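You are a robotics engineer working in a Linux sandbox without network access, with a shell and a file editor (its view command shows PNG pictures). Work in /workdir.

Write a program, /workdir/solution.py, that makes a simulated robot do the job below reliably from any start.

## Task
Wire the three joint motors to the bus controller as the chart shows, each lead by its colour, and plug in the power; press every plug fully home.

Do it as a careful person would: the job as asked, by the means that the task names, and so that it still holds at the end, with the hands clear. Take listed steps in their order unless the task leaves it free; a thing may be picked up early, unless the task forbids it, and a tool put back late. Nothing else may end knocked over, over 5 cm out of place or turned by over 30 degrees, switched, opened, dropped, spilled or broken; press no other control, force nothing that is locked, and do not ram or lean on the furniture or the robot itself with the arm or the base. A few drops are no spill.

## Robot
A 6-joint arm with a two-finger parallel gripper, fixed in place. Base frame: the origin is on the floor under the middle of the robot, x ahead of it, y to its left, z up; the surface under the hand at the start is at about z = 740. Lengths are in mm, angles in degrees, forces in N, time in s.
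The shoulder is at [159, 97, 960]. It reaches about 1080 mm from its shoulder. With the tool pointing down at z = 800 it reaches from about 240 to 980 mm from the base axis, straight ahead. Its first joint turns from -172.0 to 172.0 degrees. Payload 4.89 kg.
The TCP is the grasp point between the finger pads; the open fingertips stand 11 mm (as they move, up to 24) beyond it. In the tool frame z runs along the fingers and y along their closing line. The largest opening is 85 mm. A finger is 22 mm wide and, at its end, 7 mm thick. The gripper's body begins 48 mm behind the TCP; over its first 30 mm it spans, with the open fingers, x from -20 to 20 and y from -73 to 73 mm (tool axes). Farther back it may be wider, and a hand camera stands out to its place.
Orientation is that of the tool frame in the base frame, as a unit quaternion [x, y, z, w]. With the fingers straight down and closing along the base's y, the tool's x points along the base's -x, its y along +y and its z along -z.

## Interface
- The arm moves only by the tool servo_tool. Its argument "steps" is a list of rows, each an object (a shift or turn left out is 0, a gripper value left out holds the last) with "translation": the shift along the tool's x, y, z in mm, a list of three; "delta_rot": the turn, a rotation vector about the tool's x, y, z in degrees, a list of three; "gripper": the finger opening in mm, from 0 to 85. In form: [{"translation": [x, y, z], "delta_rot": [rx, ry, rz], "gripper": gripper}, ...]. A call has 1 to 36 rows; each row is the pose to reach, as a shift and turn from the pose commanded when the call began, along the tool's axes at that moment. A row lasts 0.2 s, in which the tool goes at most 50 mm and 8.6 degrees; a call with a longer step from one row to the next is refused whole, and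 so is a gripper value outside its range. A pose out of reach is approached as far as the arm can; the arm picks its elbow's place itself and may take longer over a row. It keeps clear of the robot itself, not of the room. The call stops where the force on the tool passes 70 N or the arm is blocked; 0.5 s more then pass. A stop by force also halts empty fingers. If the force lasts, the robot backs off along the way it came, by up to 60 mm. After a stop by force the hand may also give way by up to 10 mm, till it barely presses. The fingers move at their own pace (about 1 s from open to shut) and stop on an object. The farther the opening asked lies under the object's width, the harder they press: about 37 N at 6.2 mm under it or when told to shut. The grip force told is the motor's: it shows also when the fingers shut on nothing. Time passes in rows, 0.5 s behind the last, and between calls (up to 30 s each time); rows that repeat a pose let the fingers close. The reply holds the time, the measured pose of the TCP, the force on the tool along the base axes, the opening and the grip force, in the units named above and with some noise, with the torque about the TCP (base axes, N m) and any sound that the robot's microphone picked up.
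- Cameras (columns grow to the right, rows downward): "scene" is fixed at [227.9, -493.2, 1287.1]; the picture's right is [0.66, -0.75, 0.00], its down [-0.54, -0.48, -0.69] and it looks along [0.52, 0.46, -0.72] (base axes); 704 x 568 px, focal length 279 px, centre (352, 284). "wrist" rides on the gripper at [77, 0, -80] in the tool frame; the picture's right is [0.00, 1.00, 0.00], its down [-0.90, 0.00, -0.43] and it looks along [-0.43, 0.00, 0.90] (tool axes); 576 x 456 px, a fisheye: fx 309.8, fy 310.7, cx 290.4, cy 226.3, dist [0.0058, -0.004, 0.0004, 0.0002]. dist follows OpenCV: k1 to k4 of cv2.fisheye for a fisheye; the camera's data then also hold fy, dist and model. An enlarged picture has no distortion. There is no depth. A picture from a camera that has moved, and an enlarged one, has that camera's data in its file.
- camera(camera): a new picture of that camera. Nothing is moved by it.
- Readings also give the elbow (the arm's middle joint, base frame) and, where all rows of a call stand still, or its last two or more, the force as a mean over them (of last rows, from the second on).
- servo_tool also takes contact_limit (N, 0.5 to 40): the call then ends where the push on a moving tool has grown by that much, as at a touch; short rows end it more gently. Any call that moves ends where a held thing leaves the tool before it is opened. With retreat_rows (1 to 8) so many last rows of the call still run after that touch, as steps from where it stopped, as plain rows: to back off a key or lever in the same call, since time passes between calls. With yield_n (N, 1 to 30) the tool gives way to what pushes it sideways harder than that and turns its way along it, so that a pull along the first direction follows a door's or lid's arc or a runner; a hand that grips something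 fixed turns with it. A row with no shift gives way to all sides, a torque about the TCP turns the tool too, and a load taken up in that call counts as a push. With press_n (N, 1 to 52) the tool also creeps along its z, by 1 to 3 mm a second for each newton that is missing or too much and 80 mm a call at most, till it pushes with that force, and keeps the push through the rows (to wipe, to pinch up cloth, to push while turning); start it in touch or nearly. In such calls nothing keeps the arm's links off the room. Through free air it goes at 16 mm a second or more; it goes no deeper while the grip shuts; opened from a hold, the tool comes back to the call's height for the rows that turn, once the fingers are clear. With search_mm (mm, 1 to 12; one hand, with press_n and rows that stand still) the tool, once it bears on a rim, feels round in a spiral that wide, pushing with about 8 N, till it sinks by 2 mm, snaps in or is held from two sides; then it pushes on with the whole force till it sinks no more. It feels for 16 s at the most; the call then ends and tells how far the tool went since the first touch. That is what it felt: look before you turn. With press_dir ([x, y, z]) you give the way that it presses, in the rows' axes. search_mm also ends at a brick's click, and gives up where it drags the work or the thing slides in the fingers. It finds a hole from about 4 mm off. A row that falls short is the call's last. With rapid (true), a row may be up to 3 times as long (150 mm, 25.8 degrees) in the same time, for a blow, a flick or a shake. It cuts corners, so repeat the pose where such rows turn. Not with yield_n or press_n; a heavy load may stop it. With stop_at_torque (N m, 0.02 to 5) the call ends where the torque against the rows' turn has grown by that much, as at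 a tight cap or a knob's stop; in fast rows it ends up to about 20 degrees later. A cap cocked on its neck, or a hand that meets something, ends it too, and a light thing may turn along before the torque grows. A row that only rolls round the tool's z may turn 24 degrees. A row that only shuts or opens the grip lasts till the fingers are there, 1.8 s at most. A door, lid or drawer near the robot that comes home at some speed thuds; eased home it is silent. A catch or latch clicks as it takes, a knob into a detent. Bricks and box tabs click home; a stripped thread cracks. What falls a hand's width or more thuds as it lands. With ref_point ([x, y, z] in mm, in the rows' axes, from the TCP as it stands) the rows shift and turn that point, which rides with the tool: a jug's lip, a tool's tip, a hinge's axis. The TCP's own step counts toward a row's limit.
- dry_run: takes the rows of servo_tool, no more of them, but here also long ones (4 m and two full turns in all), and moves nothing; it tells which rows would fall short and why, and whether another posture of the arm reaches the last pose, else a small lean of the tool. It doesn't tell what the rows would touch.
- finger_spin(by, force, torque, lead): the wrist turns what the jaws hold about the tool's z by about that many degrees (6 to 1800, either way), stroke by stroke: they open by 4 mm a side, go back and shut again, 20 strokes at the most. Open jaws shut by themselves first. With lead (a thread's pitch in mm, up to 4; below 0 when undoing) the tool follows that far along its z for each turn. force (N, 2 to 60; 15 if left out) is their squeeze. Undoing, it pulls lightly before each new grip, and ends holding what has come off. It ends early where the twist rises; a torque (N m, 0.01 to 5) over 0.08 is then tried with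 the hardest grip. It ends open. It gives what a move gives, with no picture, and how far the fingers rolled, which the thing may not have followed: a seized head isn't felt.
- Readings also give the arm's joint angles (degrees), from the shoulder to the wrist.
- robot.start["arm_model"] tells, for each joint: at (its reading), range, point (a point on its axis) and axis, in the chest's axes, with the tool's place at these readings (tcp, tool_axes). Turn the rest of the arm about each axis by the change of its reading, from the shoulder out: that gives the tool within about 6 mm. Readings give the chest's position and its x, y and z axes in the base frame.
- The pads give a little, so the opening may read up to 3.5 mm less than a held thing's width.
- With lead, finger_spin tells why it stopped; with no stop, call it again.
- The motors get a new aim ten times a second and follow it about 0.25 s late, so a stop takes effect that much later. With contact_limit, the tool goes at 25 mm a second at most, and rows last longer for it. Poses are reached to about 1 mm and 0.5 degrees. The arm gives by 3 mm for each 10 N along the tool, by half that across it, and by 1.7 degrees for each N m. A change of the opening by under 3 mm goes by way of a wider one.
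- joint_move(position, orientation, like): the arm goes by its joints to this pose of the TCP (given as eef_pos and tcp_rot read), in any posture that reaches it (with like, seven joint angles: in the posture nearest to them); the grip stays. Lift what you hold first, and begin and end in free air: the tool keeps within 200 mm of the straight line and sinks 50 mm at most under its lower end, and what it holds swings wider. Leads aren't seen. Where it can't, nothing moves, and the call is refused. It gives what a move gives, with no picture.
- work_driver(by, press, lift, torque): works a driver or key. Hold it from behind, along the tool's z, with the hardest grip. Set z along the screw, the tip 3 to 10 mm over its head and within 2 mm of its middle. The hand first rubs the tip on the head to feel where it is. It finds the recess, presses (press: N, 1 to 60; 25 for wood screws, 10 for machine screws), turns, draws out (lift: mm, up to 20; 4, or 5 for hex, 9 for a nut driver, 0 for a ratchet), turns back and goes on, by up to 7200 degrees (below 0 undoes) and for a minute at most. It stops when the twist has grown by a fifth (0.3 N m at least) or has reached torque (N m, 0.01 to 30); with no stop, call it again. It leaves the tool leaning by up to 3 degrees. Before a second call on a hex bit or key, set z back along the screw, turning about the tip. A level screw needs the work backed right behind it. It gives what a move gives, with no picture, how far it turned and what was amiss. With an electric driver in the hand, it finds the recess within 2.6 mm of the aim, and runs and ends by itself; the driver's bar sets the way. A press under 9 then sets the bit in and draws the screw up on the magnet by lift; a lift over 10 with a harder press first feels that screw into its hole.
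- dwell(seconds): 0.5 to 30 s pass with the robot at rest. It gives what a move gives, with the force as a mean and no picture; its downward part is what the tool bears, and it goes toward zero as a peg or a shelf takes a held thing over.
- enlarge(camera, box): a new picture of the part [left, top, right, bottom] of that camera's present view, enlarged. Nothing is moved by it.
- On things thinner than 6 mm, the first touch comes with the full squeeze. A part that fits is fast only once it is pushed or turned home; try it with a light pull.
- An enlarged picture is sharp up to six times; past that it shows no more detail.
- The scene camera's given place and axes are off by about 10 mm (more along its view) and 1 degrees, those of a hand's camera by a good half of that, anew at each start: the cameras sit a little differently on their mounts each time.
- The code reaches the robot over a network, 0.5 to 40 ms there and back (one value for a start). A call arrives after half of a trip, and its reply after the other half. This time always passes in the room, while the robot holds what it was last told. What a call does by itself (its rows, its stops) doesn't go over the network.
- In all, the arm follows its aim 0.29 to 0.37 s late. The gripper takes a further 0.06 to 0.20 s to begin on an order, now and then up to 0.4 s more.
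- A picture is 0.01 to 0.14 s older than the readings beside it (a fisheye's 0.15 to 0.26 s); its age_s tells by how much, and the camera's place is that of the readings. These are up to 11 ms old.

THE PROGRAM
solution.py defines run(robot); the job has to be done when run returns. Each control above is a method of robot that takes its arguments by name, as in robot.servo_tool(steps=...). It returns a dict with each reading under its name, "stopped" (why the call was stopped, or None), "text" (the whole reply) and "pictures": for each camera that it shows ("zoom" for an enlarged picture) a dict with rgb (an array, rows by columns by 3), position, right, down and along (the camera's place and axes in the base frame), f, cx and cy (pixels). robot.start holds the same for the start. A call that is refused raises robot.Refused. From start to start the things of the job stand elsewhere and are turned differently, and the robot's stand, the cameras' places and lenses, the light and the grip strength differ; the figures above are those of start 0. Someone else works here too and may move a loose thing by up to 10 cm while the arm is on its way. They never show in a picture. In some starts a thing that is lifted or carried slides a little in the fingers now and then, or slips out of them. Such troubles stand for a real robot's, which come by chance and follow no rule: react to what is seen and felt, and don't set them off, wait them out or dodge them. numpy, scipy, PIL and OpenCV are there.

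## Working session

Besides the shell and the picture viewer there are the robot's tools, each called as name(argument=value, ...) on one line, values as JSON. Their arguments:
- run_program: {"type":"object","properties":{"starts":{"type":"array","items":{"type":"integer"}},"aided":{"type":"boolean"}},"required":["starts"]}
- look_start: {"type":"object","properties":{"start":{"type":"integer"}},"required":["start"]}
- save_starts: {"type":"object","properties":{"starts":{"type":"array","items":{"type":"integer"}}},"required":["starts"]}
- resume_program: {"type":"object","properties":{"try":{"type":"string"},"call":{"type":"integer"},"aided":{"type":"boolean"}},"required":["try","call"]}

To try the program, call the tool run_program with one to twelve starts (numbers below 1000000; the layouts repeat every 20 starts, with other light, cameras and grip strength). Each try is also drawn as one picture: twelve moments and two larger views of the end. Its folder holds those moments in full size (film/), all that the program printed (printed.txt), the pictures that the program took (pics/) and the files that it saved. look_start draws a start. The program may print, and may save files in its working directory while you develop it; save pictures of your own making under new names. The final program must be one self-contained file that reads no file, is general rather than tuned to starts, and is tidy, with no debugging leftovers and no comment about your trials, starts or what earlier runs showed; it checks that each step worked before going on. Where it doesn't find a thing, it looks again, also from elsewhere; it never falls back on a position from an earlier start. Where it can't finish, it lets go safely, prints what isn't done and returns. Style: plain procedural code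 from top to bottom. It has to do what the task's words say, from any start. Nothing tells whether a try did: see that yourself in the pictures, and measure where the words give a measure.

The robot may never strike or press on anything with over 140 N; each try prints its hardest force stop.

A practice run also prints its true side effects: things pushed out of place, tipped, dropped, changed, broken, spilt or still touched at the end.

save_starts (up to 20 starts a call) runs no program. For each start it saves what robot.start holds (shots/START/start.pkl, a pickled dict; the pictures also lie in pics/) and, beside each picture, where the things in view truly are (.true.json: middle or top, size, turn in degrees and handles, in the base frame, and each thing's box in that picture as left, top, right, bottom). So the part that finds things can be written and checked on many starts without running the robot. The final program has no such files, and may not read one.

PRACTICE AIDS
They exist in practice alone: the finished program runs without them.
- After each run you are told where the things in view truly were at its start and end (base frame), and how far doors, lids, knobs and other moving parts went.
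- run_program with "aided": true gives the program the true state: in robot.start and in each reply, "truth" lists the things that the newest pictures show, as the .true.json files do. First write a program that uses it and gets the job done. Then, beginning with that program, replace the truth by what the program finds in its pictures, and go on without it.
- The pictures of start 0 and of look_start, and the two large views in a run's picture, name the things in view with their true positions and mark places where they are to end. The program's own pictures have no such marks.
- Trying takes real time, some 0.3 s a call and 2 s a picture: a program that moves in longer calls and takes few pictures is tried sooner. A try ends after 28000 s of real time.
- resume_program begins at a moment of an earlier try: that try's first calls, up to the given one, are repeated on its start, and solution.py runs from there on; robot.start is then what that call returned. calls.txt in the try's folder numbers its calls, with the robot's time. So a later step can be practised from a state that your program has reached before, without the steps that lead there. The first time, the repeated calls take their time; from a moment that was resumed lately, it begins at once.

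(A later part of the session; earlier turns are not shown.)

View /workdir/tmp/m_scene_0.png

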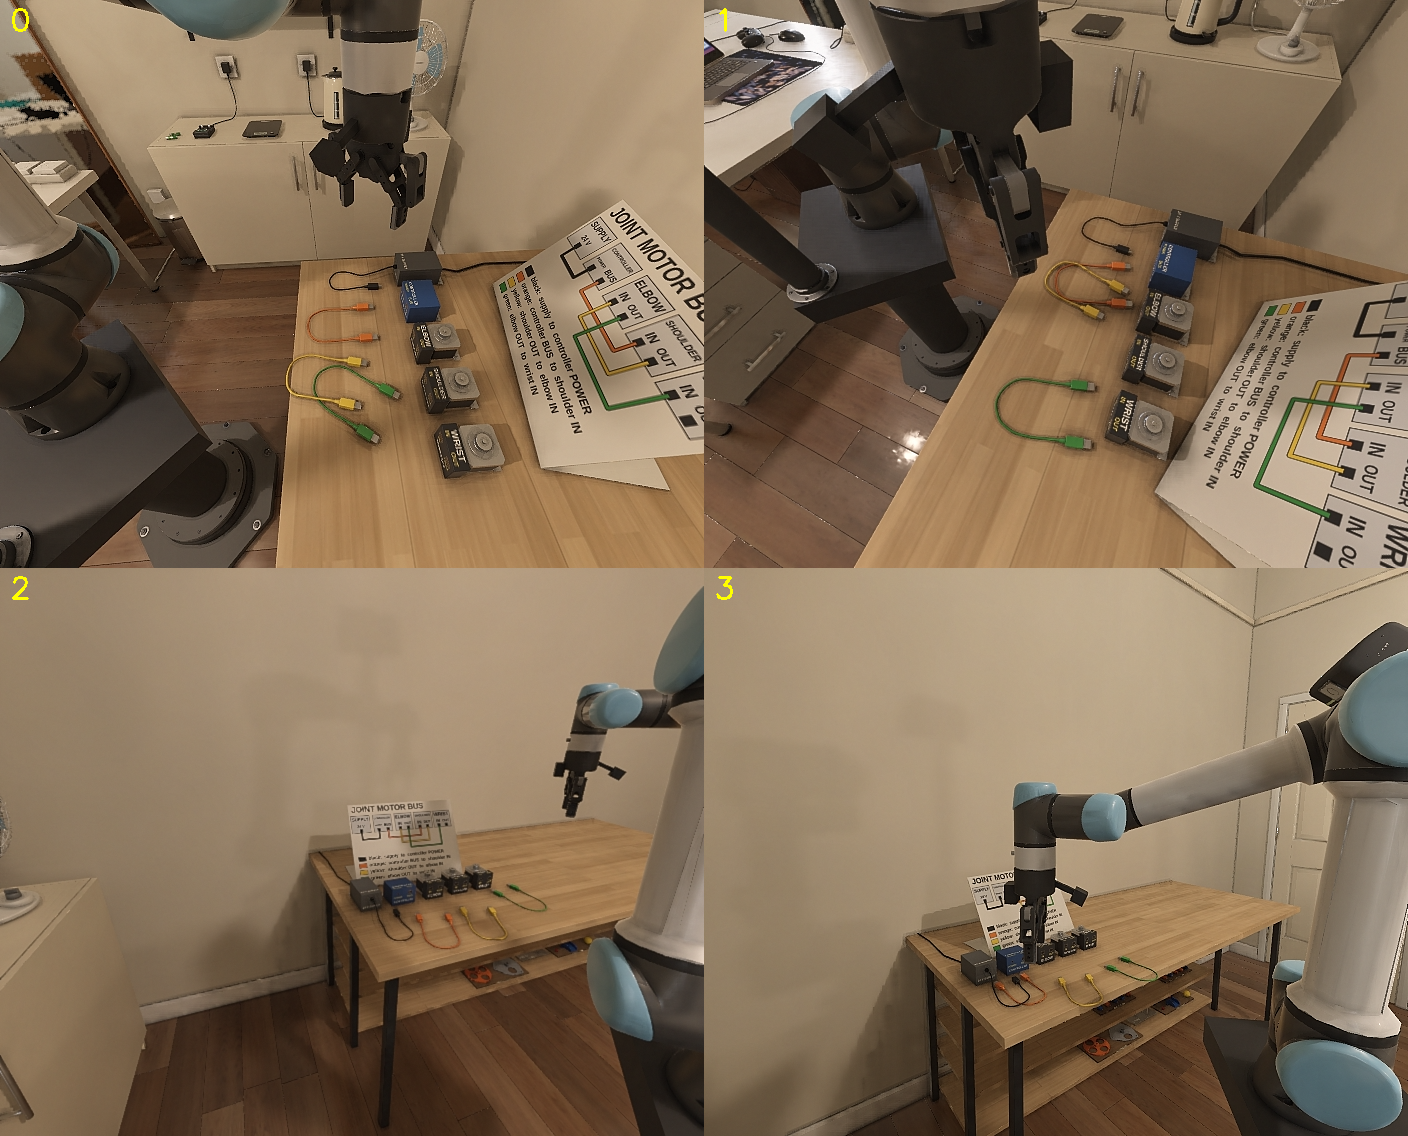

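View /workdir/tmp/m_scene_1.png

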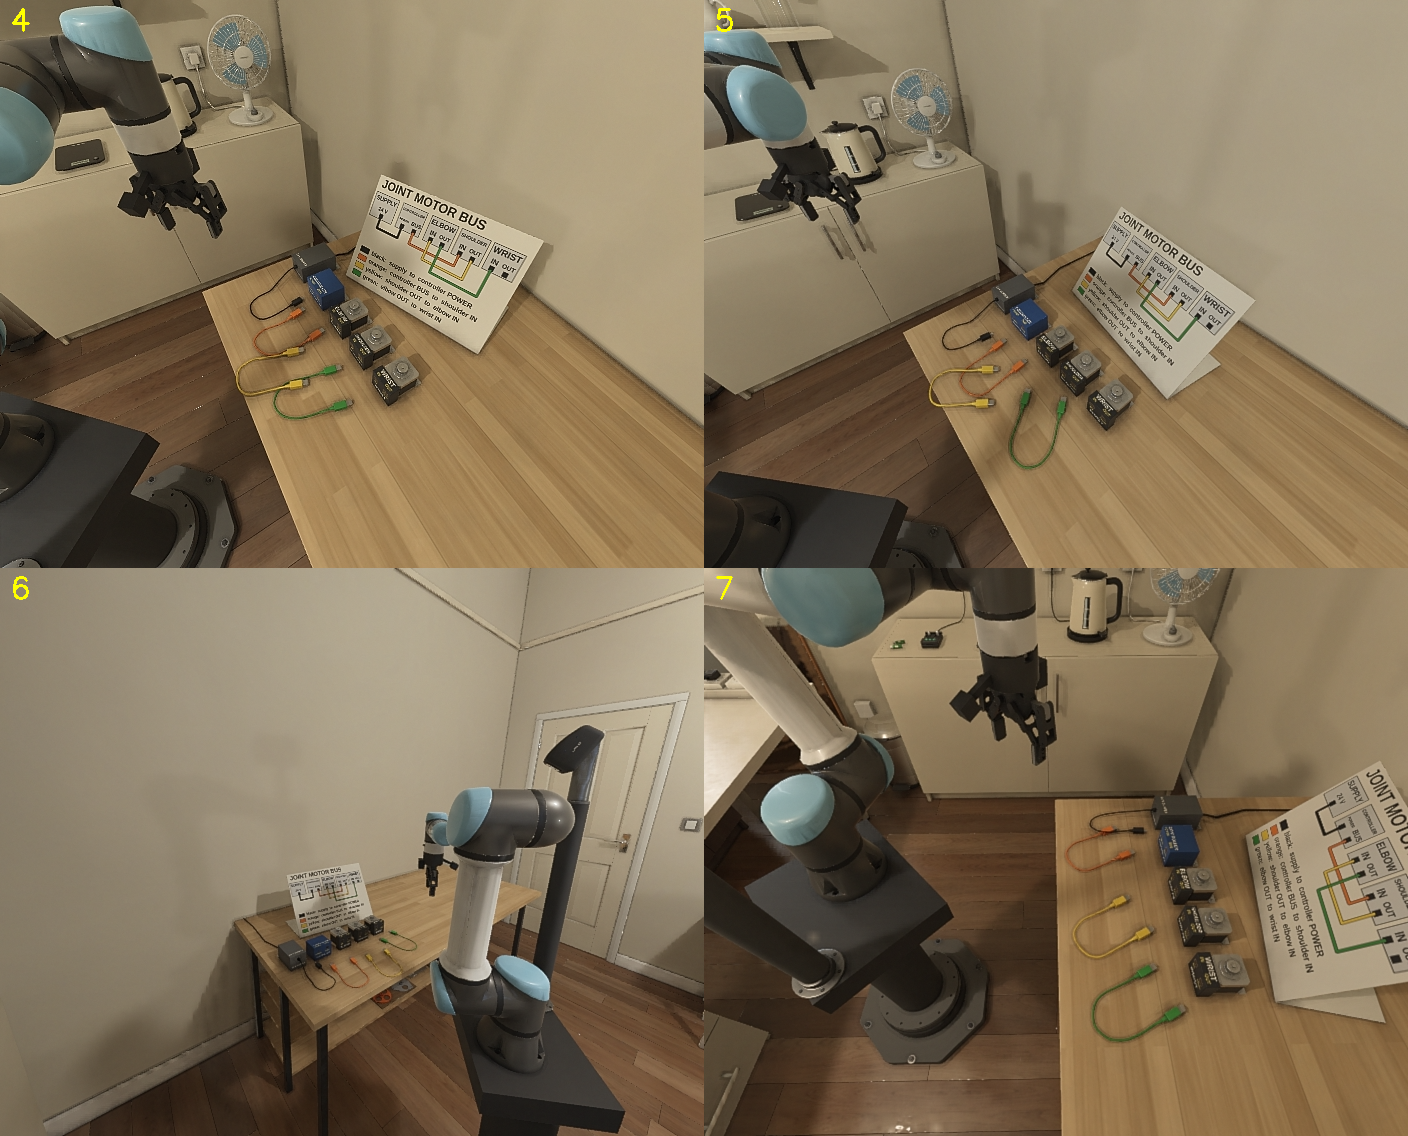

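View /workdir/tmp/m_scene_2.png

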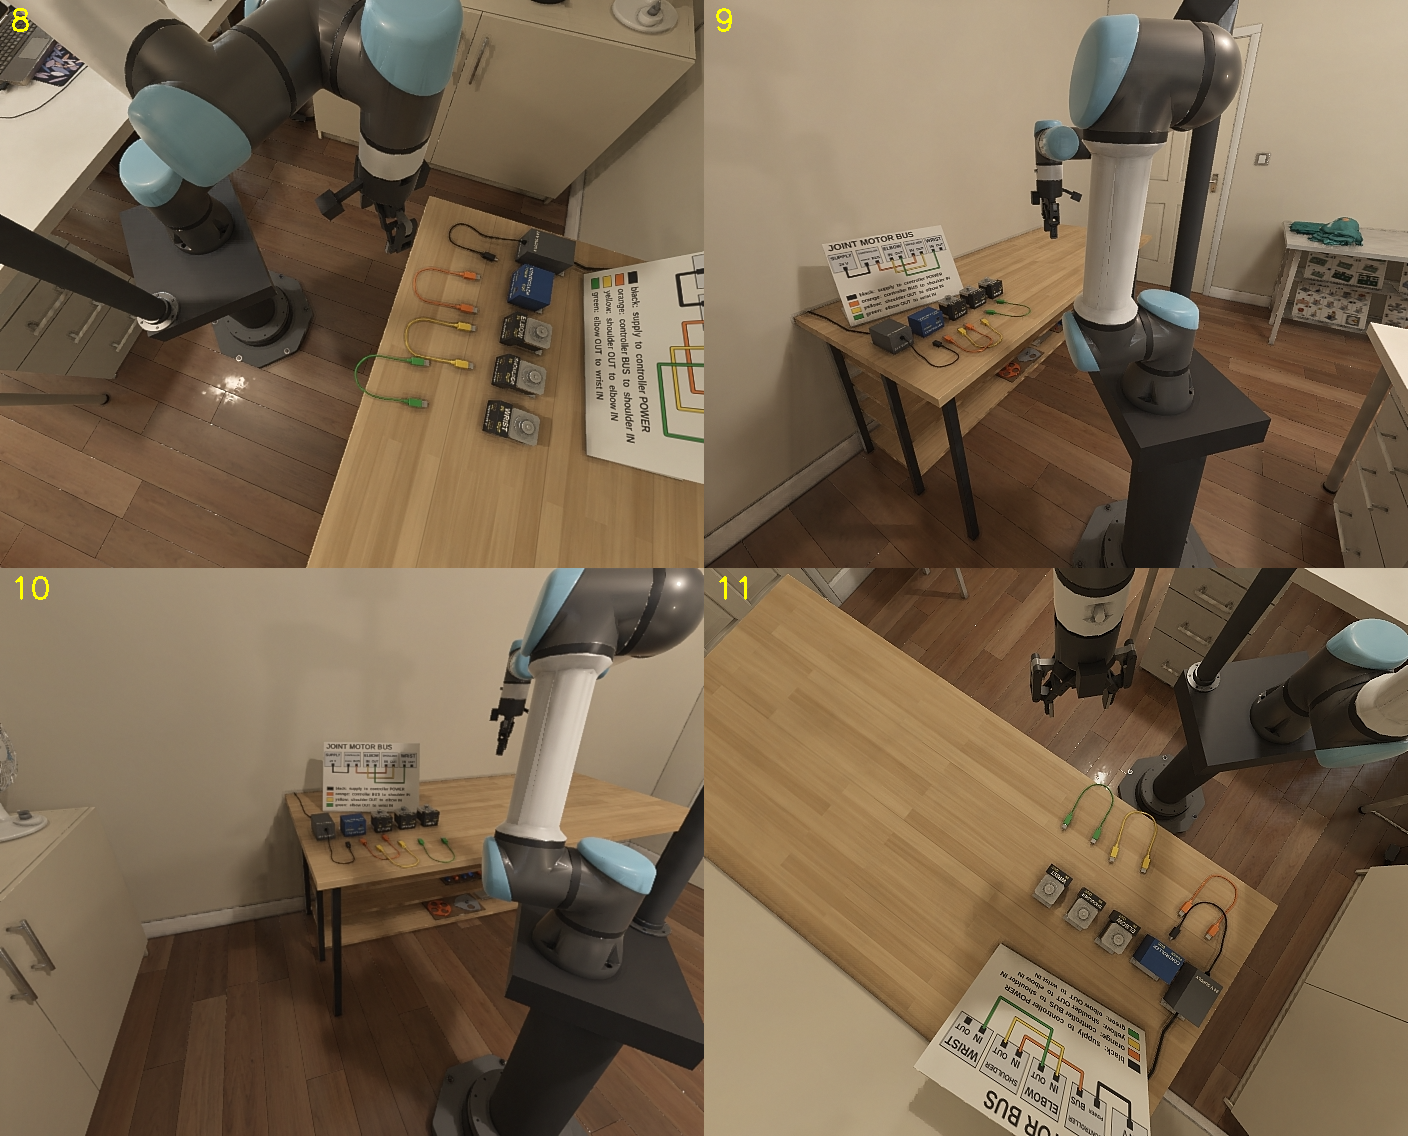

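View /workdir/tmp/m_scene_3.png

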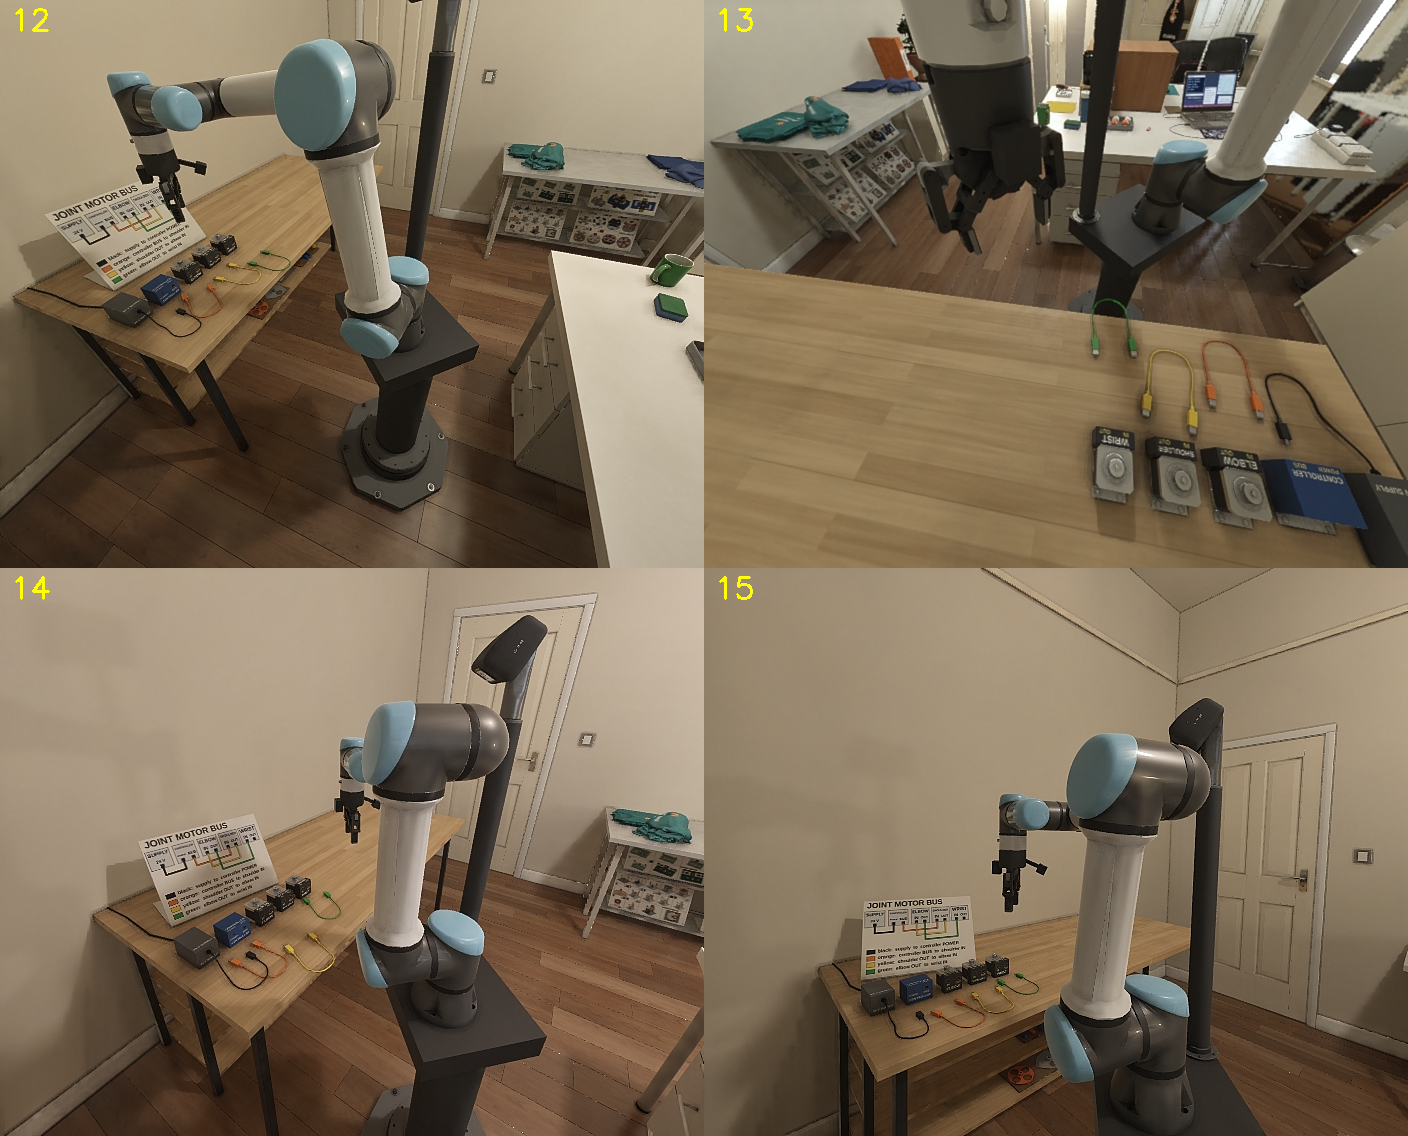

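View /workdir/tmp/m_scene_4.png

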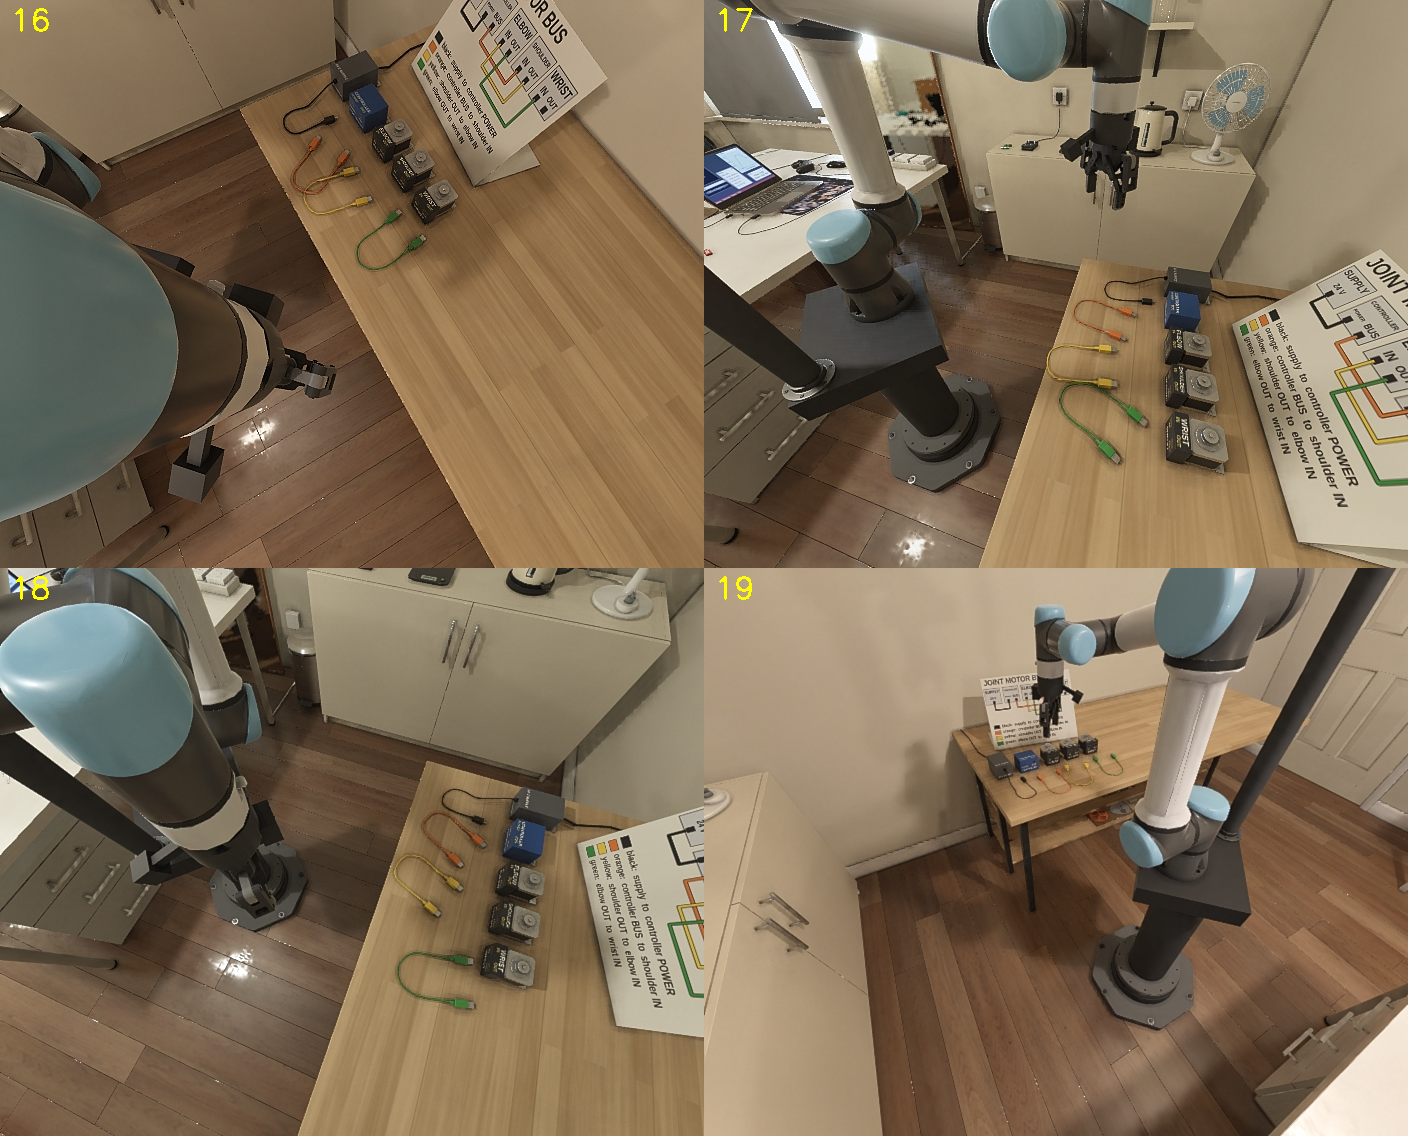

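```bash
cd /workdir; python3 - <<'E'
import json,pickle
for i in range(20):
    T=json.load(open(f'shots/{i}/pics/000_scene.true.json'))['things']+json.load(open(f'shots/{i}/pics/000_wrist.true.json'))['things']
    seen=set();out=[]
    for t in T:
        k=(t['name'],tuple(t['centre']))
        if k in seen: continue
        seen.add(k)
        if 'plug' in t['name']: out.append(f"{t['name'][0]}({t['centre'][0]:.0f},{t['centre'][1]:.0f},{t['centre'][2]:.0f} y{t['yaw']:.0f} t{t['tilt']})")
        elif 'lead' not in t['name']: out.append(t['name'])
        elif t['name']=='power lead': out.append(f"S{t['corners'][-1]}")
    print(i,' '.join(out))
E
cat > lib.py <<'E'
import numpy as np, cv2, pickle
from scipy.spatial.transform import Rotation as Rot

def unit(v):
    v=np.asarray(v,float); return v/np.linalg.norm(v)

def tool_R(heading, pitch=0.0, roll=0.0):
    """fingers down, camera behind; heading = forward direction (deg); pitch>0 tilts fingers forward"""
    h=np.radians(heading); fw=np.array([np.cos(h),np.sin(h),0]); left=np.array([-np.sin(h),np.cos(h),0])
    R=np.column_stack([-fw,left,[0,0,-1]])
    return R@Rot.from_euler('y',-pitch,degrees=True).as_matrix()@Rot.from_euler('x',roll,degrees=True).as_matrix()

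class Arm:
    def __init__(s,robot):
        s.r=robot; s.last=robot.start
        s.p=np.array(robot.start['eef_pos'],float); s.R=Rot.from_quat(robot.start['tcp_rot']).as_matrix()
    def rows(s,way,step=40,turn=8):
        rows=[]; p0,R0=s.p,s.R
        for p,R,g in way:
            rv=Rot.from_matrix(R0.T@R).as_rotvec()
            n=max(1,int(np.ceil(max(np.linalg.norm(p-p0)/step,np.degrees(np.linalg.norm(rv))/turn))))
            for k in range(1,n+1):
                pk=p0+(p-p0)*k/n; Rk=R0@Rot.from_rotvec(rv*k/n).as_matrix()
                rows.append((pk,Rk,g))
            p0,R0=p,R
        return rows
    def go(s,p,R=None,g=None,step=40,turn=8,hold=0,**kw):
        R=s.R if R is None else R
        return s.path([(np.array(p,float),R,g)]*(1+hold),step,turn,**kw)
    def path(s,way,step=40,turn=8,**kw):
        rows=s.rows(way,step,turn)
        while rows:
            part,rows=rows[:36],rows[36:]
            st=[]
            for p,R,g in part:
                d={'translation':(s.R.T@(p-s.p)).tolist(),'delta_rot':np.degrees(Rot.from_matrix(s.R.T@R).as_rotvec()).tolist()}
                if g is not None: d['gripper']=float(g)
                st.append(d)
            r=s.r.servo_tool(steps=st,**kw); s.last=r
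            if r['stopped']:
                s.p=np.array(r['eef_pos'],float); s.R=Rot.from_quat(r['tcp_rot']).as_matrix(); print('stopped',r['stopped']); return r
            s.p,s.R=part[-1][0],part[-1][1]
        return r
E
cat > explore1.py <<'E'
def run(robot):
    a=Arm(robot); out={}
    hd=-45; h=np.radians(hd); fw=np.array([np.cos(h),np.sin(h),0]); lf=np.array([-np.sin(h),np.cos(h),0])
    S=np.array([704,-220,0.])
    def snap(n):
        r=robot.camera(camera='wrist'); out[n]=r; return r
    r=a.go(S-200*lf-60*fw+[0,0,1000],tool_R(hd))
    print(r['text']); print(r.keys(), r['pictures'].keys())
    r=snap('top'); print(r['text'])
    for k,l in enumerate([100,200,290,380]):
        r=a.go(S-l*lf-50*fw+[0,0,800],tool_R(hd,30)); print(r['eef_pos'],a.p)
        snap(f'f{k}')
        r=robot.enlarge(camera='wrist',box=[190,130,390,330]); out[f'z{k}']=r
    print(r['text']); print({k:(v if k!='rgb' else v.shape) for k,v in r['pictures']['zoom'].items()})
    r=a.go(S-290*lf-150*fw+[0,0,800],tool_R(hd,0)); snap('p')
    out['zp']=robot.enlarge(camera='wrist',box=[140,50,440,350])
    pickle.dump(out,open('out.pkl','wb'))
E
cat lib.py explore1.py > solution.py
```

```text
0 o(568,-228,746 y-136 t90) o(505,-290,746 y-136 t90) y(443,-309,746 y-149 t90) y(368,-355,747 y-150 t87) g(438,-396,746 y-170 t90) g(351,-412,746 y-170 t90) S[704.0, -220.0, 782.0] b(638,-203,746 y-137 t90)
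1 o(499,-336,746 y-118 t90) o(454,-417,746 y-118 t90) y(470,-381,746 y-149 t90) y(395,-413,746 y-142 t90) g(311,-533,746 y-120 t90) g(267,-610,746 y-120 t90) S[633.0, -291.0, 782.0] b(529,-297,746 y-137 t90)
2 o(596,-345,746 y-153 t90) o(518,-385,746 y-153 t90) y(483,-442,746 y-155 t90) y(404,-480,746 y-155 t90) g(395,-609,746 y-123 t90) g(347,-683,746 y-123 t90) S[739.0, -326.0, 782.0] b(666,-342,746 y-141 t90)
3 o(697,-377,746 y-135 t90) o(635,-440,746 y-135 t90) y(518,-429,746 y-157 t90) y(437,-463,746 y-157 t90) g(369,-540,746 y-123 t90) g(320,-613,746 y-123 t90) S[739.0, -396.0, 782.0] b(657,-416,746 y-141 t90)
4 o(537,-376,746 y-126 t90) o(485,-447,746 y-126 t90) y(425,-409,746 y-154 t90) y(347,-447,747 y-155 t88) g(399,-511,746 y-149 t90) g(324,-556,746 y-149 t90) S[558.0, -349.0, 746.0] b(575,-363,746 y-128 t90)
5 o(536,-293,746 y-129 t90) o(481,-361,746 y-129 t90) y(461,-288,747 y-171 t87) y(374,-300,746 y-171 t90) g(398,-395,746 y-97 t90) g(388,-482,746 y-97 t90) S[668.0, -255.0, 782.0] b(560,-250,746 y-142 t90)
6 o(573,-310,746 y-142 t90) o(504,-364,746 y-142 t90) y(443,-394,746 y-147 t90) y(369,-442,746 y-147 t90) g(383,-531,746 y-120 t90) g(338,-607,746 y-120 t90) S[619.0, -299.0, 746.0] b(634,-314,746 y-135 t90)
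7 o(592,-305,746 y-112 t90) o(560,-387,746 y-112 t90) y(445,-459,746 y-108 t90) y(418,-543,746 y-108 t90) g(354,-593,746 y-109 t90) g(325,-676,746 y-109 t90) S[704.0, -361.0, 782.0] b(647,-362,746 y-138 t90)
8 o(622,-378,746 y-127 t90) o(569,-448,746 y-127 t90) y(540,-484,746 y-126 t90) y(488,-555,746 y-126 t90) g(399,-508,746 y-123 t90) g(351,-582,746 y-123 t90) S[774.0, -361.0, 782.0] b(697,-352,746 y-141 t90)
9 o(545,-416,746 y-142 t90) o(481,-476,746 y-142 t90) y(505,-451,746 y-150 t90) y(430,-495,746 y-153 t90) g(408,-563,746 y-118 t90) g(367,-641,746 y-118 t90) S[668.0, -397.0, 782.0] b(576,-396,746 y-133 t90)
10 o(684,-300,746 y-130 t90) o(627,-368,746 y-130 t90) y(614,-284,747 y-128 t88) y(557,-352,746 y-129 t90) g(503,-402,746 y-145 t90) g(431,-454,746 y-145 t90) S[810.0, -255.0, 782.0] b(720,-254,746 y-139 t90)
11 o(583,-274,746 y-141 t90) o(515,-329,746 y-141 t90) y(386,-409,746 y-119 t90) y(343,-486,746 y-119 t90) g(288,-525,746 y-127 t90) g(235,-595,746 y-127 t90) S[668.0, -326.0, 782.0] b(572,-370,746 y-138 t90)
12 o(623,-461,746 y-165 t90) o(538,-483,746 y-165 t90) y(506,-520,746 y-127 t90) y(453,-591,746 y-127 t90) g(378,-572,746 y-135 t90) g(316,-634,746 y-135 t90) S[739.0, -396.0, 782.0] b(635,-391,746 y-135 t90)
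13 o(549,-250,746 y-140 t90) o(481,-307,746 y-140 t90) y(487,-381,746 y-146 t90) y(414,-430,746 y-146 t90) g(311,-361,746 y-128 t90) g(257,-430,746 y-128 t90) S[587.0, -240.0, 746.0] b(602,-255,746 y-137 t90)
14 o(564,-273,746 y-130 t90) o(508,-341,746 y-130 t90) y(412,-304,746 y-151 t90) y(335,-347,746 y-151 t90) g(337,-552,746 y-159 t90) g(255,-583,746 y-159 t90) S[633.0, -291.0, 782.0] b(523,-296,746 y-133 t90)
15 o(612,-365,746 y-122 t90) o(566,-439,746 y-122 t90) y(531,-485,746 y-143 t90) y(461,-538,746 y-143 t90) g(467,-598,746 y-131 t90) g(409,-665,746 y-131 t90) S[774.0, -361.0, 782.0] b(660,-352,746 y-132 t90)
16 o(565,-393,746 y-105 t90) o(543,-478,746 y-105 t90) y(508,-506,747 y-147 t87) y(436,-561,746 y-146 t90) g(415,-645,746 y-125 t90) g(364,-717,746 y-125 t90) S[739.0, -396.0, 782.0] b(648,-409,746 y-143 t90)
17 o(621,-317,746 y-149 t90) o(546,-363,746 y-148 t90) y(499,-382,746 y-127 t90) y(446,-452,746 y-127 t90) g(456,-535,746 y-165 t90) g(371,-557,746 y-165 t90) S[677.0, -300.0, 746.0] b(694,-313,746 y-128 t90)
18 o(671,-447,746 y-165 t90) o(586,-470,746 y-165 t90) y(548,-523,746 y-159 t90) y(466,-554,746 y-159 t90) g(468,-683,746 y-123 t90) g(420,-757,746 y-123 t90) S[810.0, -397.0, 782.0] b(708,-397,746 y-141 t90)
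19 o(605,-369,746 y-135 t90) o(543,-431,746 y-135 t90) y(519,-476,746 y-154 t90) y(440,-515,746 y-154 t90) g(412,-578,746 y-146 t90) g(339,-628,746 y-146 t90) S[739.0, -326.0, 782.0] b(666,-335,746 y-129 t90)
```

run_program(starts=[0], aided=true)

```text
start 0: the program ran to its end; ended at 10 s after 17 calls; force stops 0; side effects: none; picture: runs/003_start0/film.png
truly, at the start (base frame, mm): orange lead middle [475.0, -196.0, 743.0]; orange plug middle [568.0, -228.0, 746.0], turned -136.0 degrees; orange plug middle [505.0, -290.0, 746.0], turned -136.0 degrees; yellow lead middle [361.0, -256.0, 744.0]; yellow plug middle [443.0, -309.0, 746.0], turned -149.0 degrees; yellow plug middle [368.0, -355.0, 747.0], turned -150.0 degrees; green lead middle [379.0, -317.0, 743.0]; green plug middle [438.0, -396.0, 746.0], turned -170.0 degrees; green plug middle [351.0, -412.0, 746.0], turned -170.0 degrees; power lead middle [627.0, -146.0, 749.0]; black plug middle [638.0, -203.0, 746.0], turned -137.0 degrees
truly, at the end (base frame, mm): orange lead middle [475.0, -196.0, 743.0]; orange plug middle [568.0, -228.0, 746.0], turned -136.0 degrees; orange plug middle [505.0, -290.0, 746.0], turned -136.0 degrees; yellow lead middle [361.0, -256.0, 744.0]; yellow plug middle [443.0, -309.0, 746.0], turned -149.0 degrees; yellow plug middle [368.0, -355.0, 747.0], turned -150.0 degrees; green lead middle [379.0, -317.0, 743.0]; green plug middle [438.0, -396.0, 746.0], turned -170.0 degrees; green plug middle [351.0, -412.0, 746.0], turned -170.0 degrees; power lead middle [627.0, -146.0, 749.0]; black plug middle [638.0, -203.0, 746.0], turned -137.0 degrees
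clock: 2.0
eef_pos: [519.1, -318.5, 1000.1]
tcp_rot: [0.384, 0.924, 0.001, 0.0]
wrist_force: [1.1, 0.4, -0.4]
torque: [0.02, 0.01, -0.01]
finger_gap: 85.0
finger_force: 0.1
joint angles: [-48.7, 10.2, 0.0, 100.1, 110.1, 89.9, -3.6]
elbow: [114.5, -51.5, 1375.0]
joints allow a turn about the tool's z of: [170.0, -170.0]
chest position: [0.1, 0.1, 960.1]
chest axes: [[1.0, 0.0, 0.0], [0.0, 1.0, 0.0], [0.0, 0.0, 1.0]]
dict_keys(['stopped', 'text', 'clock', 'eef_pos', 'tcp_rot', 'wrist_force', 'torque', 'finger_gap', 'finger_force', 'joint angles', 'elbow', "joints allow a turn about the tool's z of", 'chest position', 'chest axes', 'truth', 'pictures']) dict_keys([])
taken
[598.7, -255.3, 799.2] [ 597.93398282 -255.35533906  800.        ]
[526.2, -325.3, 798.6] [ 527.2233047  -326.06601718  800.        ]
[464.1, -389.9, 799.1] [ 463.5836944  -389.70562748  800.        ]
[399.8, -452.2, 799.8] [ 399.94408409 -453.34523779  800.        ]
2.67 times; it has an f, cx and cy of its own
{'position': array([ 323.6, -376.5,  830.6]), 'right': array([0.7044, 0.7098, 0.0035]), 'down': array([ 0.4013, -0.4024,  0.8228]), 'along': array([ 0.5854, -0.5782, -0.5683]), 'f': 828.1, 'cx': 289.1, 'cy': 276.3, 'age_s': 0.19, 'rgb': (576, 576, 3)}
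```

```bash
cd /workdir; ls -R runs/003_start0; cat runs/003_start0/calls.txt; python3 - <<'E'
import pickle,numpy as np,cv2,glob
o=pickle.load(open(glob.glob('runs/003_start0/**/out.pkl',recursive=True)[0],'rb'))
def im(k):
    p=list(o[k]['pictures'].values())[0]['rgb'][:,:,::-1]
    return p
cv2.imwrite('tmp/a.png',np.vstack([np.hstack([im('top'),im('p')]),np.hstack([im('f0'),im('f2')])]))
cv2.imwrite('tmp/b.png',np.vstack([np.hstack([im('z0'),im('z1')]),np.hstack([im('z2'),im('z3')])]))
cv2.imwrite('tmp/c.png',im('zp'))
E
```

```text
runs/003_start0:
calls.txt
film
film.png
out.pkl
pics
printed.txt
solution.py

runs/003_start0/film:
00_0s.png
01_0s.png
02_0s.png
03_5s.png
04_5s.png
05_5s.png
06_5s.png
07_5s.png
08_5s.png
09_10s.png
10_10s.png
11_10s.png

runs/003_start0/pics:
000_scene.json
000_scene.png
000_wrist.json
000_wrist.png
002_wrist.json
002_wrist.png
004_wrist.json
004_wrist.png
005_zoom.json
005_zoom.png
008_wrist.json
008_wrist.png
009_zoom.json
009_zoom.png
011_wrist.json
011_wrist.png
012_zoom.json
012_zoom.png
014_wrist.json
014_wrist.png
015_zoom.json
015_zoom.png
017_wrist.json
017_wrist.png
018_zoom.json
018_zoom.png
1 2.0 s servo_tool
2 2.0 s camera
3 3.9 s servo_tool
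4 4.0 s camera
5 4.0 s enlarge
6 5.3 s servo_tool
7 5.4 s camera
8 5.4 s enlarge
9 6.7 s servo_tool
10 6.8 s camera
11 6.8 s enlarge
12 8.1 s servo_tool
13 8.2 s camera
14 8.2 s enlarge
15 9.7 s servo_tool
16 9.8 s camera
17 9.8 s enlarge
```

View /workdir/tmp/a.png

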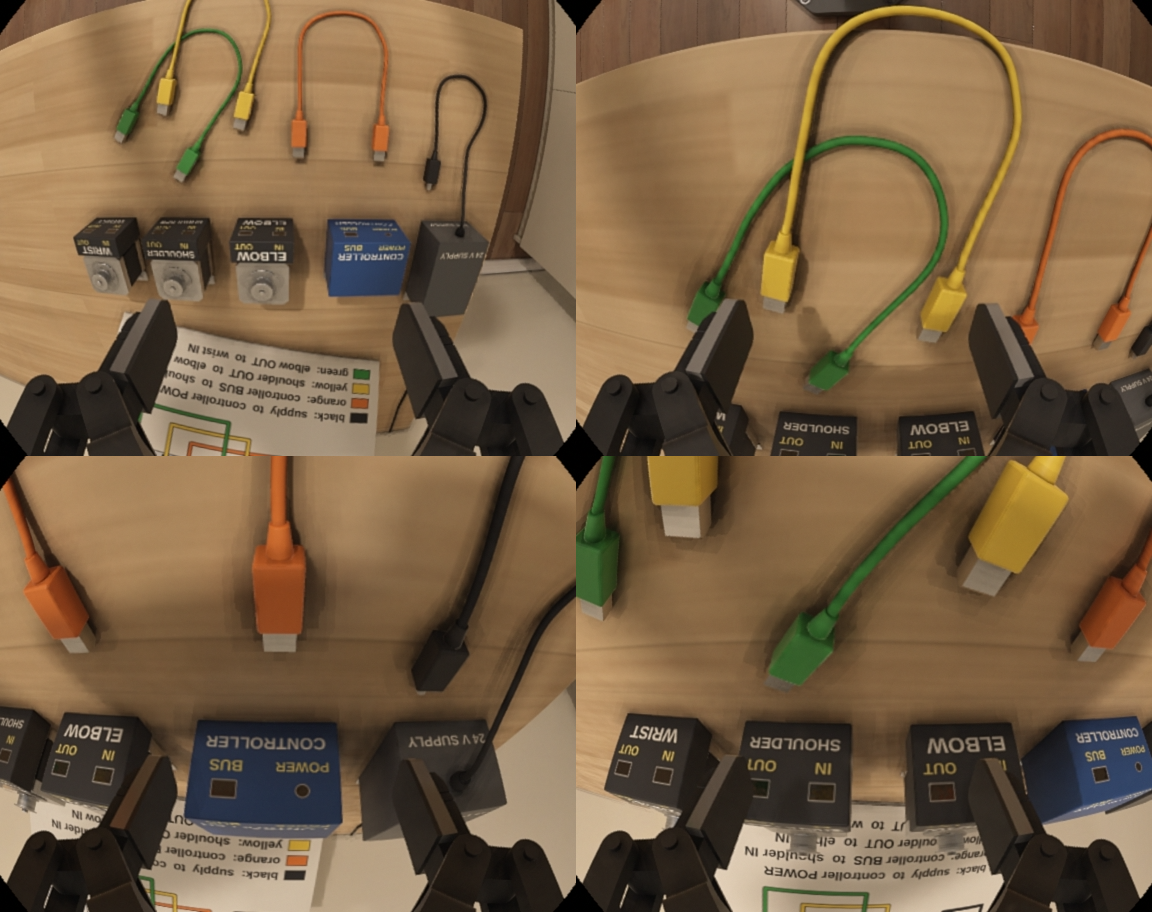

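View /workdir/tmp/b.png

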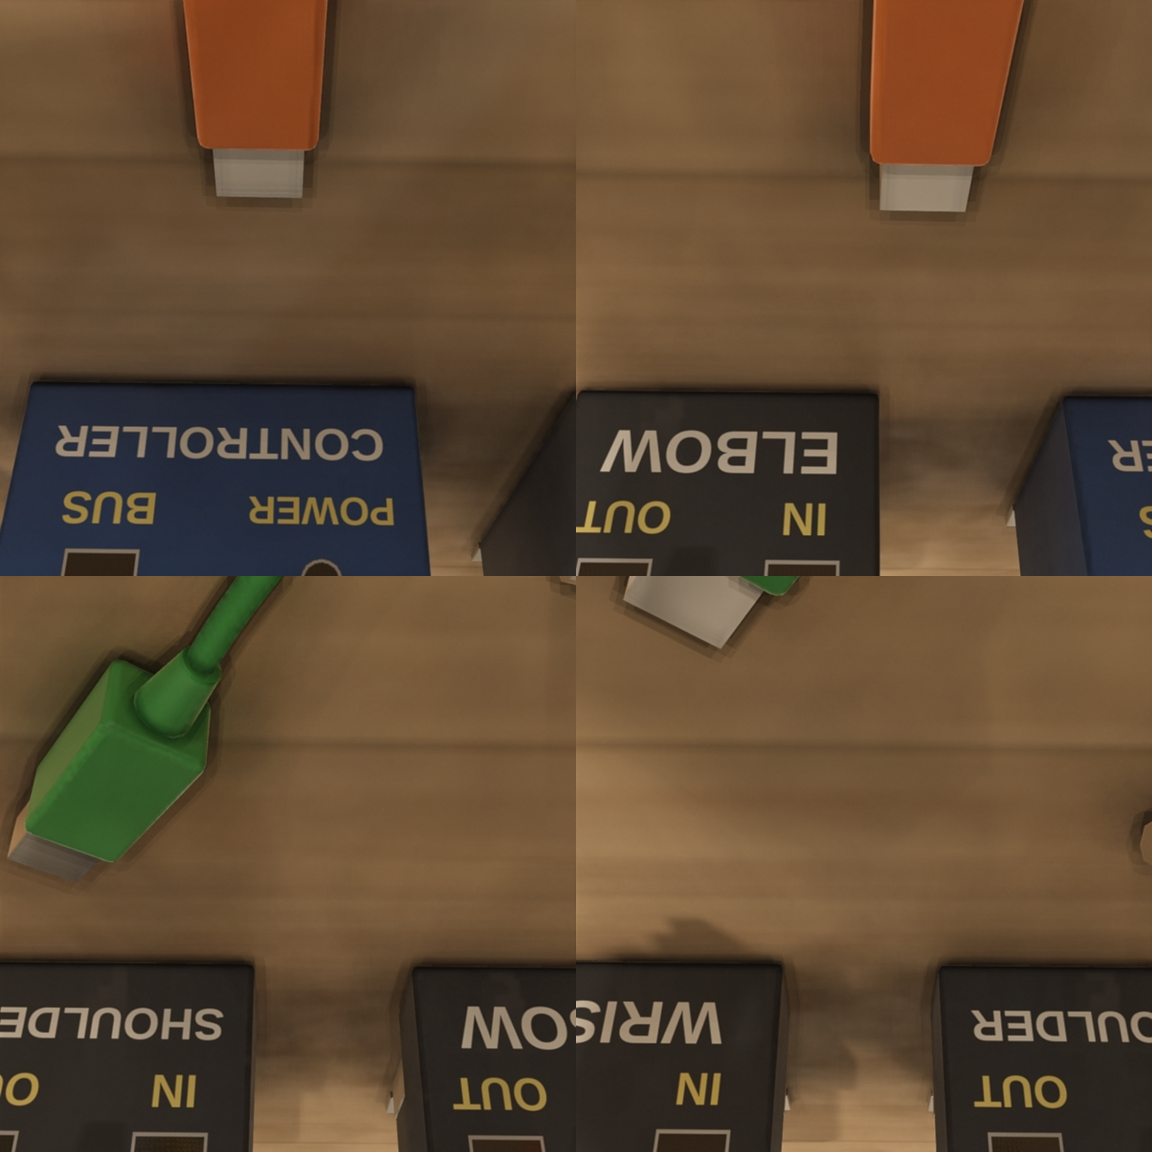

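```bash
cd /workdir; cat >> lib.py <<'E'

def cam_R(c): return np.column_stack([c['right'],c['down'],c['along']])
def project(c,P):
    q=(np.asarray(P,float)-c['position'])@cam_R(c)
    if c.get('model')=='fisheye':
        r=np.hypot(q[...,0],q[...,1])+1e-12; th=np.arctan2(r,q[...,2]); k=c['dist']
        td=th*(1+k[0]*th**2+k[1]*th**4+k[2]*th**6+k[3]*th**8)
        return np.stack([c['f']*td*q[...,0]/r+c['cx'],c['fy']*td*q[...,1]/r+c['cy']],-1)
    return np.stack([c['f']*q[...,0]/q[...,2]+c['cx'],c['f']*q[...,1]/q[...,2]+c['cy']],-1)
def rays(c,uv):
    uv=np.asarray(uv,float)
    x=(uv[...,0]-c['cx'])/c['f']; y=(uv[...,1]-c['cy'])/c.get('fy',c['f'])
    if c.get('model')=='fisheye':
        td=np.hypot(x,y)+1e-12; th=td.copy(); k=c['dist']
        for _ in range(4): th=td/(1+k[0]*th**2+k[1]*th**4+k[2]*th**6+k[3]*th**8)
        q=np.stack([np.sin(th)*x/td,np.sin(th)*y/td,np.cos(th)],-1)
    else:
        q=np.stack([x,y,np.ones_like(x)],-1); q=q/np.linalg.norm(q,axis=-1,keepdims=True)
    return q@cam_R(c).T
E
cat > explore2.py <<'E'
def run(robot):
    a=Arm(robot); out={}
    hd=-45; h=np.radians(hd); fw=np.array([np.cos(h),np.sin(h),0]); lf=np.array([-np.sin(h),np.cos(h),0])
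    S=np.array([704,-220,0.])
    def snap(n):
        r=robot.camera(camera='wrist'); out[n]=r; return r['pictures']['wrist']
    def zoom(n,c,P,half):
        u,v=project(c,P)
        out[n]=robot.enlarge(camera='wrist',box=[int(u-half),int(v-half),int(u+half),int(v+half)]); out[n]['pose']=a.last
    a.go(S-200*lf-60*fw+[0,0,1000],tool_R(hd))
    T=S-180*lf+[0,0,782]
    for k,(dh,pit,back,up,side) in enumerate([(0,45,50,20,0),(30,40,50,25,-30),(-30,40,50,25,30),(0,0,30,50,0),(0,60,50,20,0),(0,45,90,60,0),(0,45,60,30,-60),(0,45,60,30,60),(40,10,50,50,-40),(-40,10,50,50,40)]):
        r=a.go(T-back*fw+side*lf+[0,0,up],tool_R(hd+dh,pit),hold=2); print(r['eef_pos'],a.p,r['joint angles'])
        c=snap(f'f{k}')
        zoom(f'z{k}',c,T,90)
        if k==4:
            zoom('zz',c,T,48)
            zoom('zb',c,T+90*lf,70)
    a.go(T-100*fw+[0,0,100],tool_R(hd))
    P=np.array([568,-228,746.]); B=np.array([638,-203,746.])
    for k,(dh,pit) in enumerate([(0,0),(-80,20),(-150,0)]):
        R=tool_R(hd+dh,pit)
        for n,Q in (('o',P),('b',B)):
            r=a.go(Q-R[:,2]*90,R,hold=2); print(r['eef_pos'],a.p,r['joint angles'])
            c=snap(f'{n}f{k}'); zoom(f'{n}z{k}',c,Q,60)
    pickle.dump(out,open('out.pkl','wb'))
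E
cat lib.py explore2.py > solution.py
```

```text
(no output)
```

run_program(starts=[0], aided=true)

```text
start 0: the program ran to its end; ended at 41 s after 52 calls; force stops 0; side effects: none; picture: runs/004_start0/film.png
truly, at the start (base frame, mm): orange lead middle [475.0, -196.0, 743.0]; orange plug middle [568.0, -228.0, 746.0], turned -136.0 degrees; orange plug middle [505.0, -290.0, 746.0], turned -136.0 degrees; yellow lead middle [361.0, -256.0, 744.0]; yellow plug middle [443.0, -309.0, 746.0], turned -149.0 degrees; yellow plug middle [368.0, -355.0, 747.0], turned -150.0 degrees; green lead middle [379.0, -317.0, 743.0]; green plug middle [438.0, -396.0, 746.0], turned -170.0 degrees; green plug middle [351.0, -412.0, 746.0], turned -170.0 degrees; power lead middle [627.0, -146.0, 749.0]; black plug middle [638.0, -203.0, 746.0], turned -137.0 degrees
truly, at the end (base frame, mm): orange lead middle [475.0, -196.0, 743.0]; orange plug middle [568.0, -228.0, 746.0], turned -136.0 degrees; orange plug middle [505.0, -290.0, 746.0], turned -136.0 degrees; yellow lead middle [361.0, -256.0, 744.0]; yellow plug middle [443.0, -309.0, 746.0], turned -149.0 degrees; yellow plug middle [368.0, -355.0, 747.0], turned -150.0 degrees; green lead middle [379.0, -317.0, 743.0]; green plug middle [438.0, -396.0, 746.0], turned -170.0 degrees; green plug middle [351.0, -412.0, 746.0], turned -170.0 degrees; power lead middle [627.0, -146.0, 749.0]; black plug middle [638.0, -203.0, 746.0], turned -137.0 degrees; wiring chart middle [728.0, -631.0, 873.0], turned -148.0 degrees
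[542.3, -312.2, 800.8] [ 541.36544033 -311.92388155  802.        ] [-47.0, 38.9, 0.0, 133.9, 217.7, 88.6, -1.1]
[520.0, -333.4, 806.7] [ 520.15223689 -333.13708499  807.        ] [-61.7, 31.5, 0.0, 134.3, 195.8, 62.2, -39.1]
[561.7, -290.4, 807.3] [ 562.57864376 -290.71067812  807.        ] [-33.0, 35.2, 0.0, 124.8, 192.0, 115.6, 34.8]
[556.0, -325.5, 831.3] [ 555.50757595 -326.06601718  832.        ] [-46.3, 26.6, 0.0, 106.3, 132.9, 90.0, -1.4]
[540.3, -311.4, 801.9] [ 541.36544033 -311.92388155  802.        ] [-47.3, 51.1, 0.0, 134.1, 245.2, 88.1, -1.3]
[513.0, -283.8, 841.3] [ 513.08116908 -283.63961031  842.        ] [-47.4, 29.7, 0.0, 141.0, 215.6, 88.2, -1.7]
[491.9, -346.3, 810.4] [ 491.86796564 -347.27922061  812.        ] [-56.4, 36.4, 0.0, 138.3, 219.0, 81.9, -8.1]
[576.2, -261.4, 809.8] [ 576.72077939 -262.42640687  812.        ] [-38.2, 37.5, 0.0, 132.5, 214.7, 94.8, 4.9]
[513.4, -340.8, 831.7] [ 513.08116908 -340.2081528   832.        ] [-53.9, 21.9, 0.0, 117.2, 145.7, 82.4, -48.3]
[570.4, -284.1, 832.5] [ 569.64971157 -283.63961031  832.        ] [-39.4, 24.9, 0.0, 112.2, 144.2, 96.9, 45.2]
[568.2, -227.0, 836.1] [ 568. -228.  836.] [-38.0, 22.3, 0.0, 112.3, 134.6, 90.1, 7.0]
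[638.1, -201.5, 836.0] [ 638. -203.  836.] [-31.8, 28.2, 0.0, 102.6, 130.8, 90.1, 13.1]
[586.0, -202.3, 830.4] [ 585.65572255 -202.78501504  830.57233587] [-26.4, 27.2, 0.0, 107.4, 131.5, 109.8, 99.0]
[653.9, -178.3, 830.0] [ 655.65572255 -177.78501504  830.57233587] [-21.7, 33.4, 0.0, 96.0, 124.7, 109.4, 103.9]
[568.5, -226.4, 835.4] [ 568. -228.  836.] [-38.1, 22.3, 0.0, 112.4, 134.7, 89.7, 157.0]
[638.2, -201.9, 836.7] [ 638. -203.  836.] [-32.0, 28.1, 0.0, 102.7, 130.8, 89.8, 163.0]
```

```bash
cd /workdir; python3 - <<'E'
import pickle,numpy as np,cv2,glob
o=pickle.load(open(sorted(glob.glob('runs/*/out.pkl'))[-1],'rb'))
def im(k):
    p=list(o[k]['pictures'].values())[0]['rgb'][::-1,::-1,::-1]
    return cv2.resize(p,(576,576)) if p.shape[:2]!=(576,576) else p
cv2.imwrite('tmp/a.png',np.vstack([np.hstack([im('zz'),im('zb')]),np.hstack([im('z1'),im('z3')])]))
cv2.imwrite('tmp/b.png',np.vstack([np.hstack([im('oz0'),im('oz1'),im('oz2')]),np.hstack([im('bz0'),im('bz1'),im('bz2')])]))
print(o['zz']['text'],o['zz'].keys())
E
```

```text
5.80 times; it has an f, cx and cy of its own dict_keys(['stopped', 'text', '5.80 times; it has an f, cx and cy of its own', 'truth', 'pictures', 'pose'])
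```

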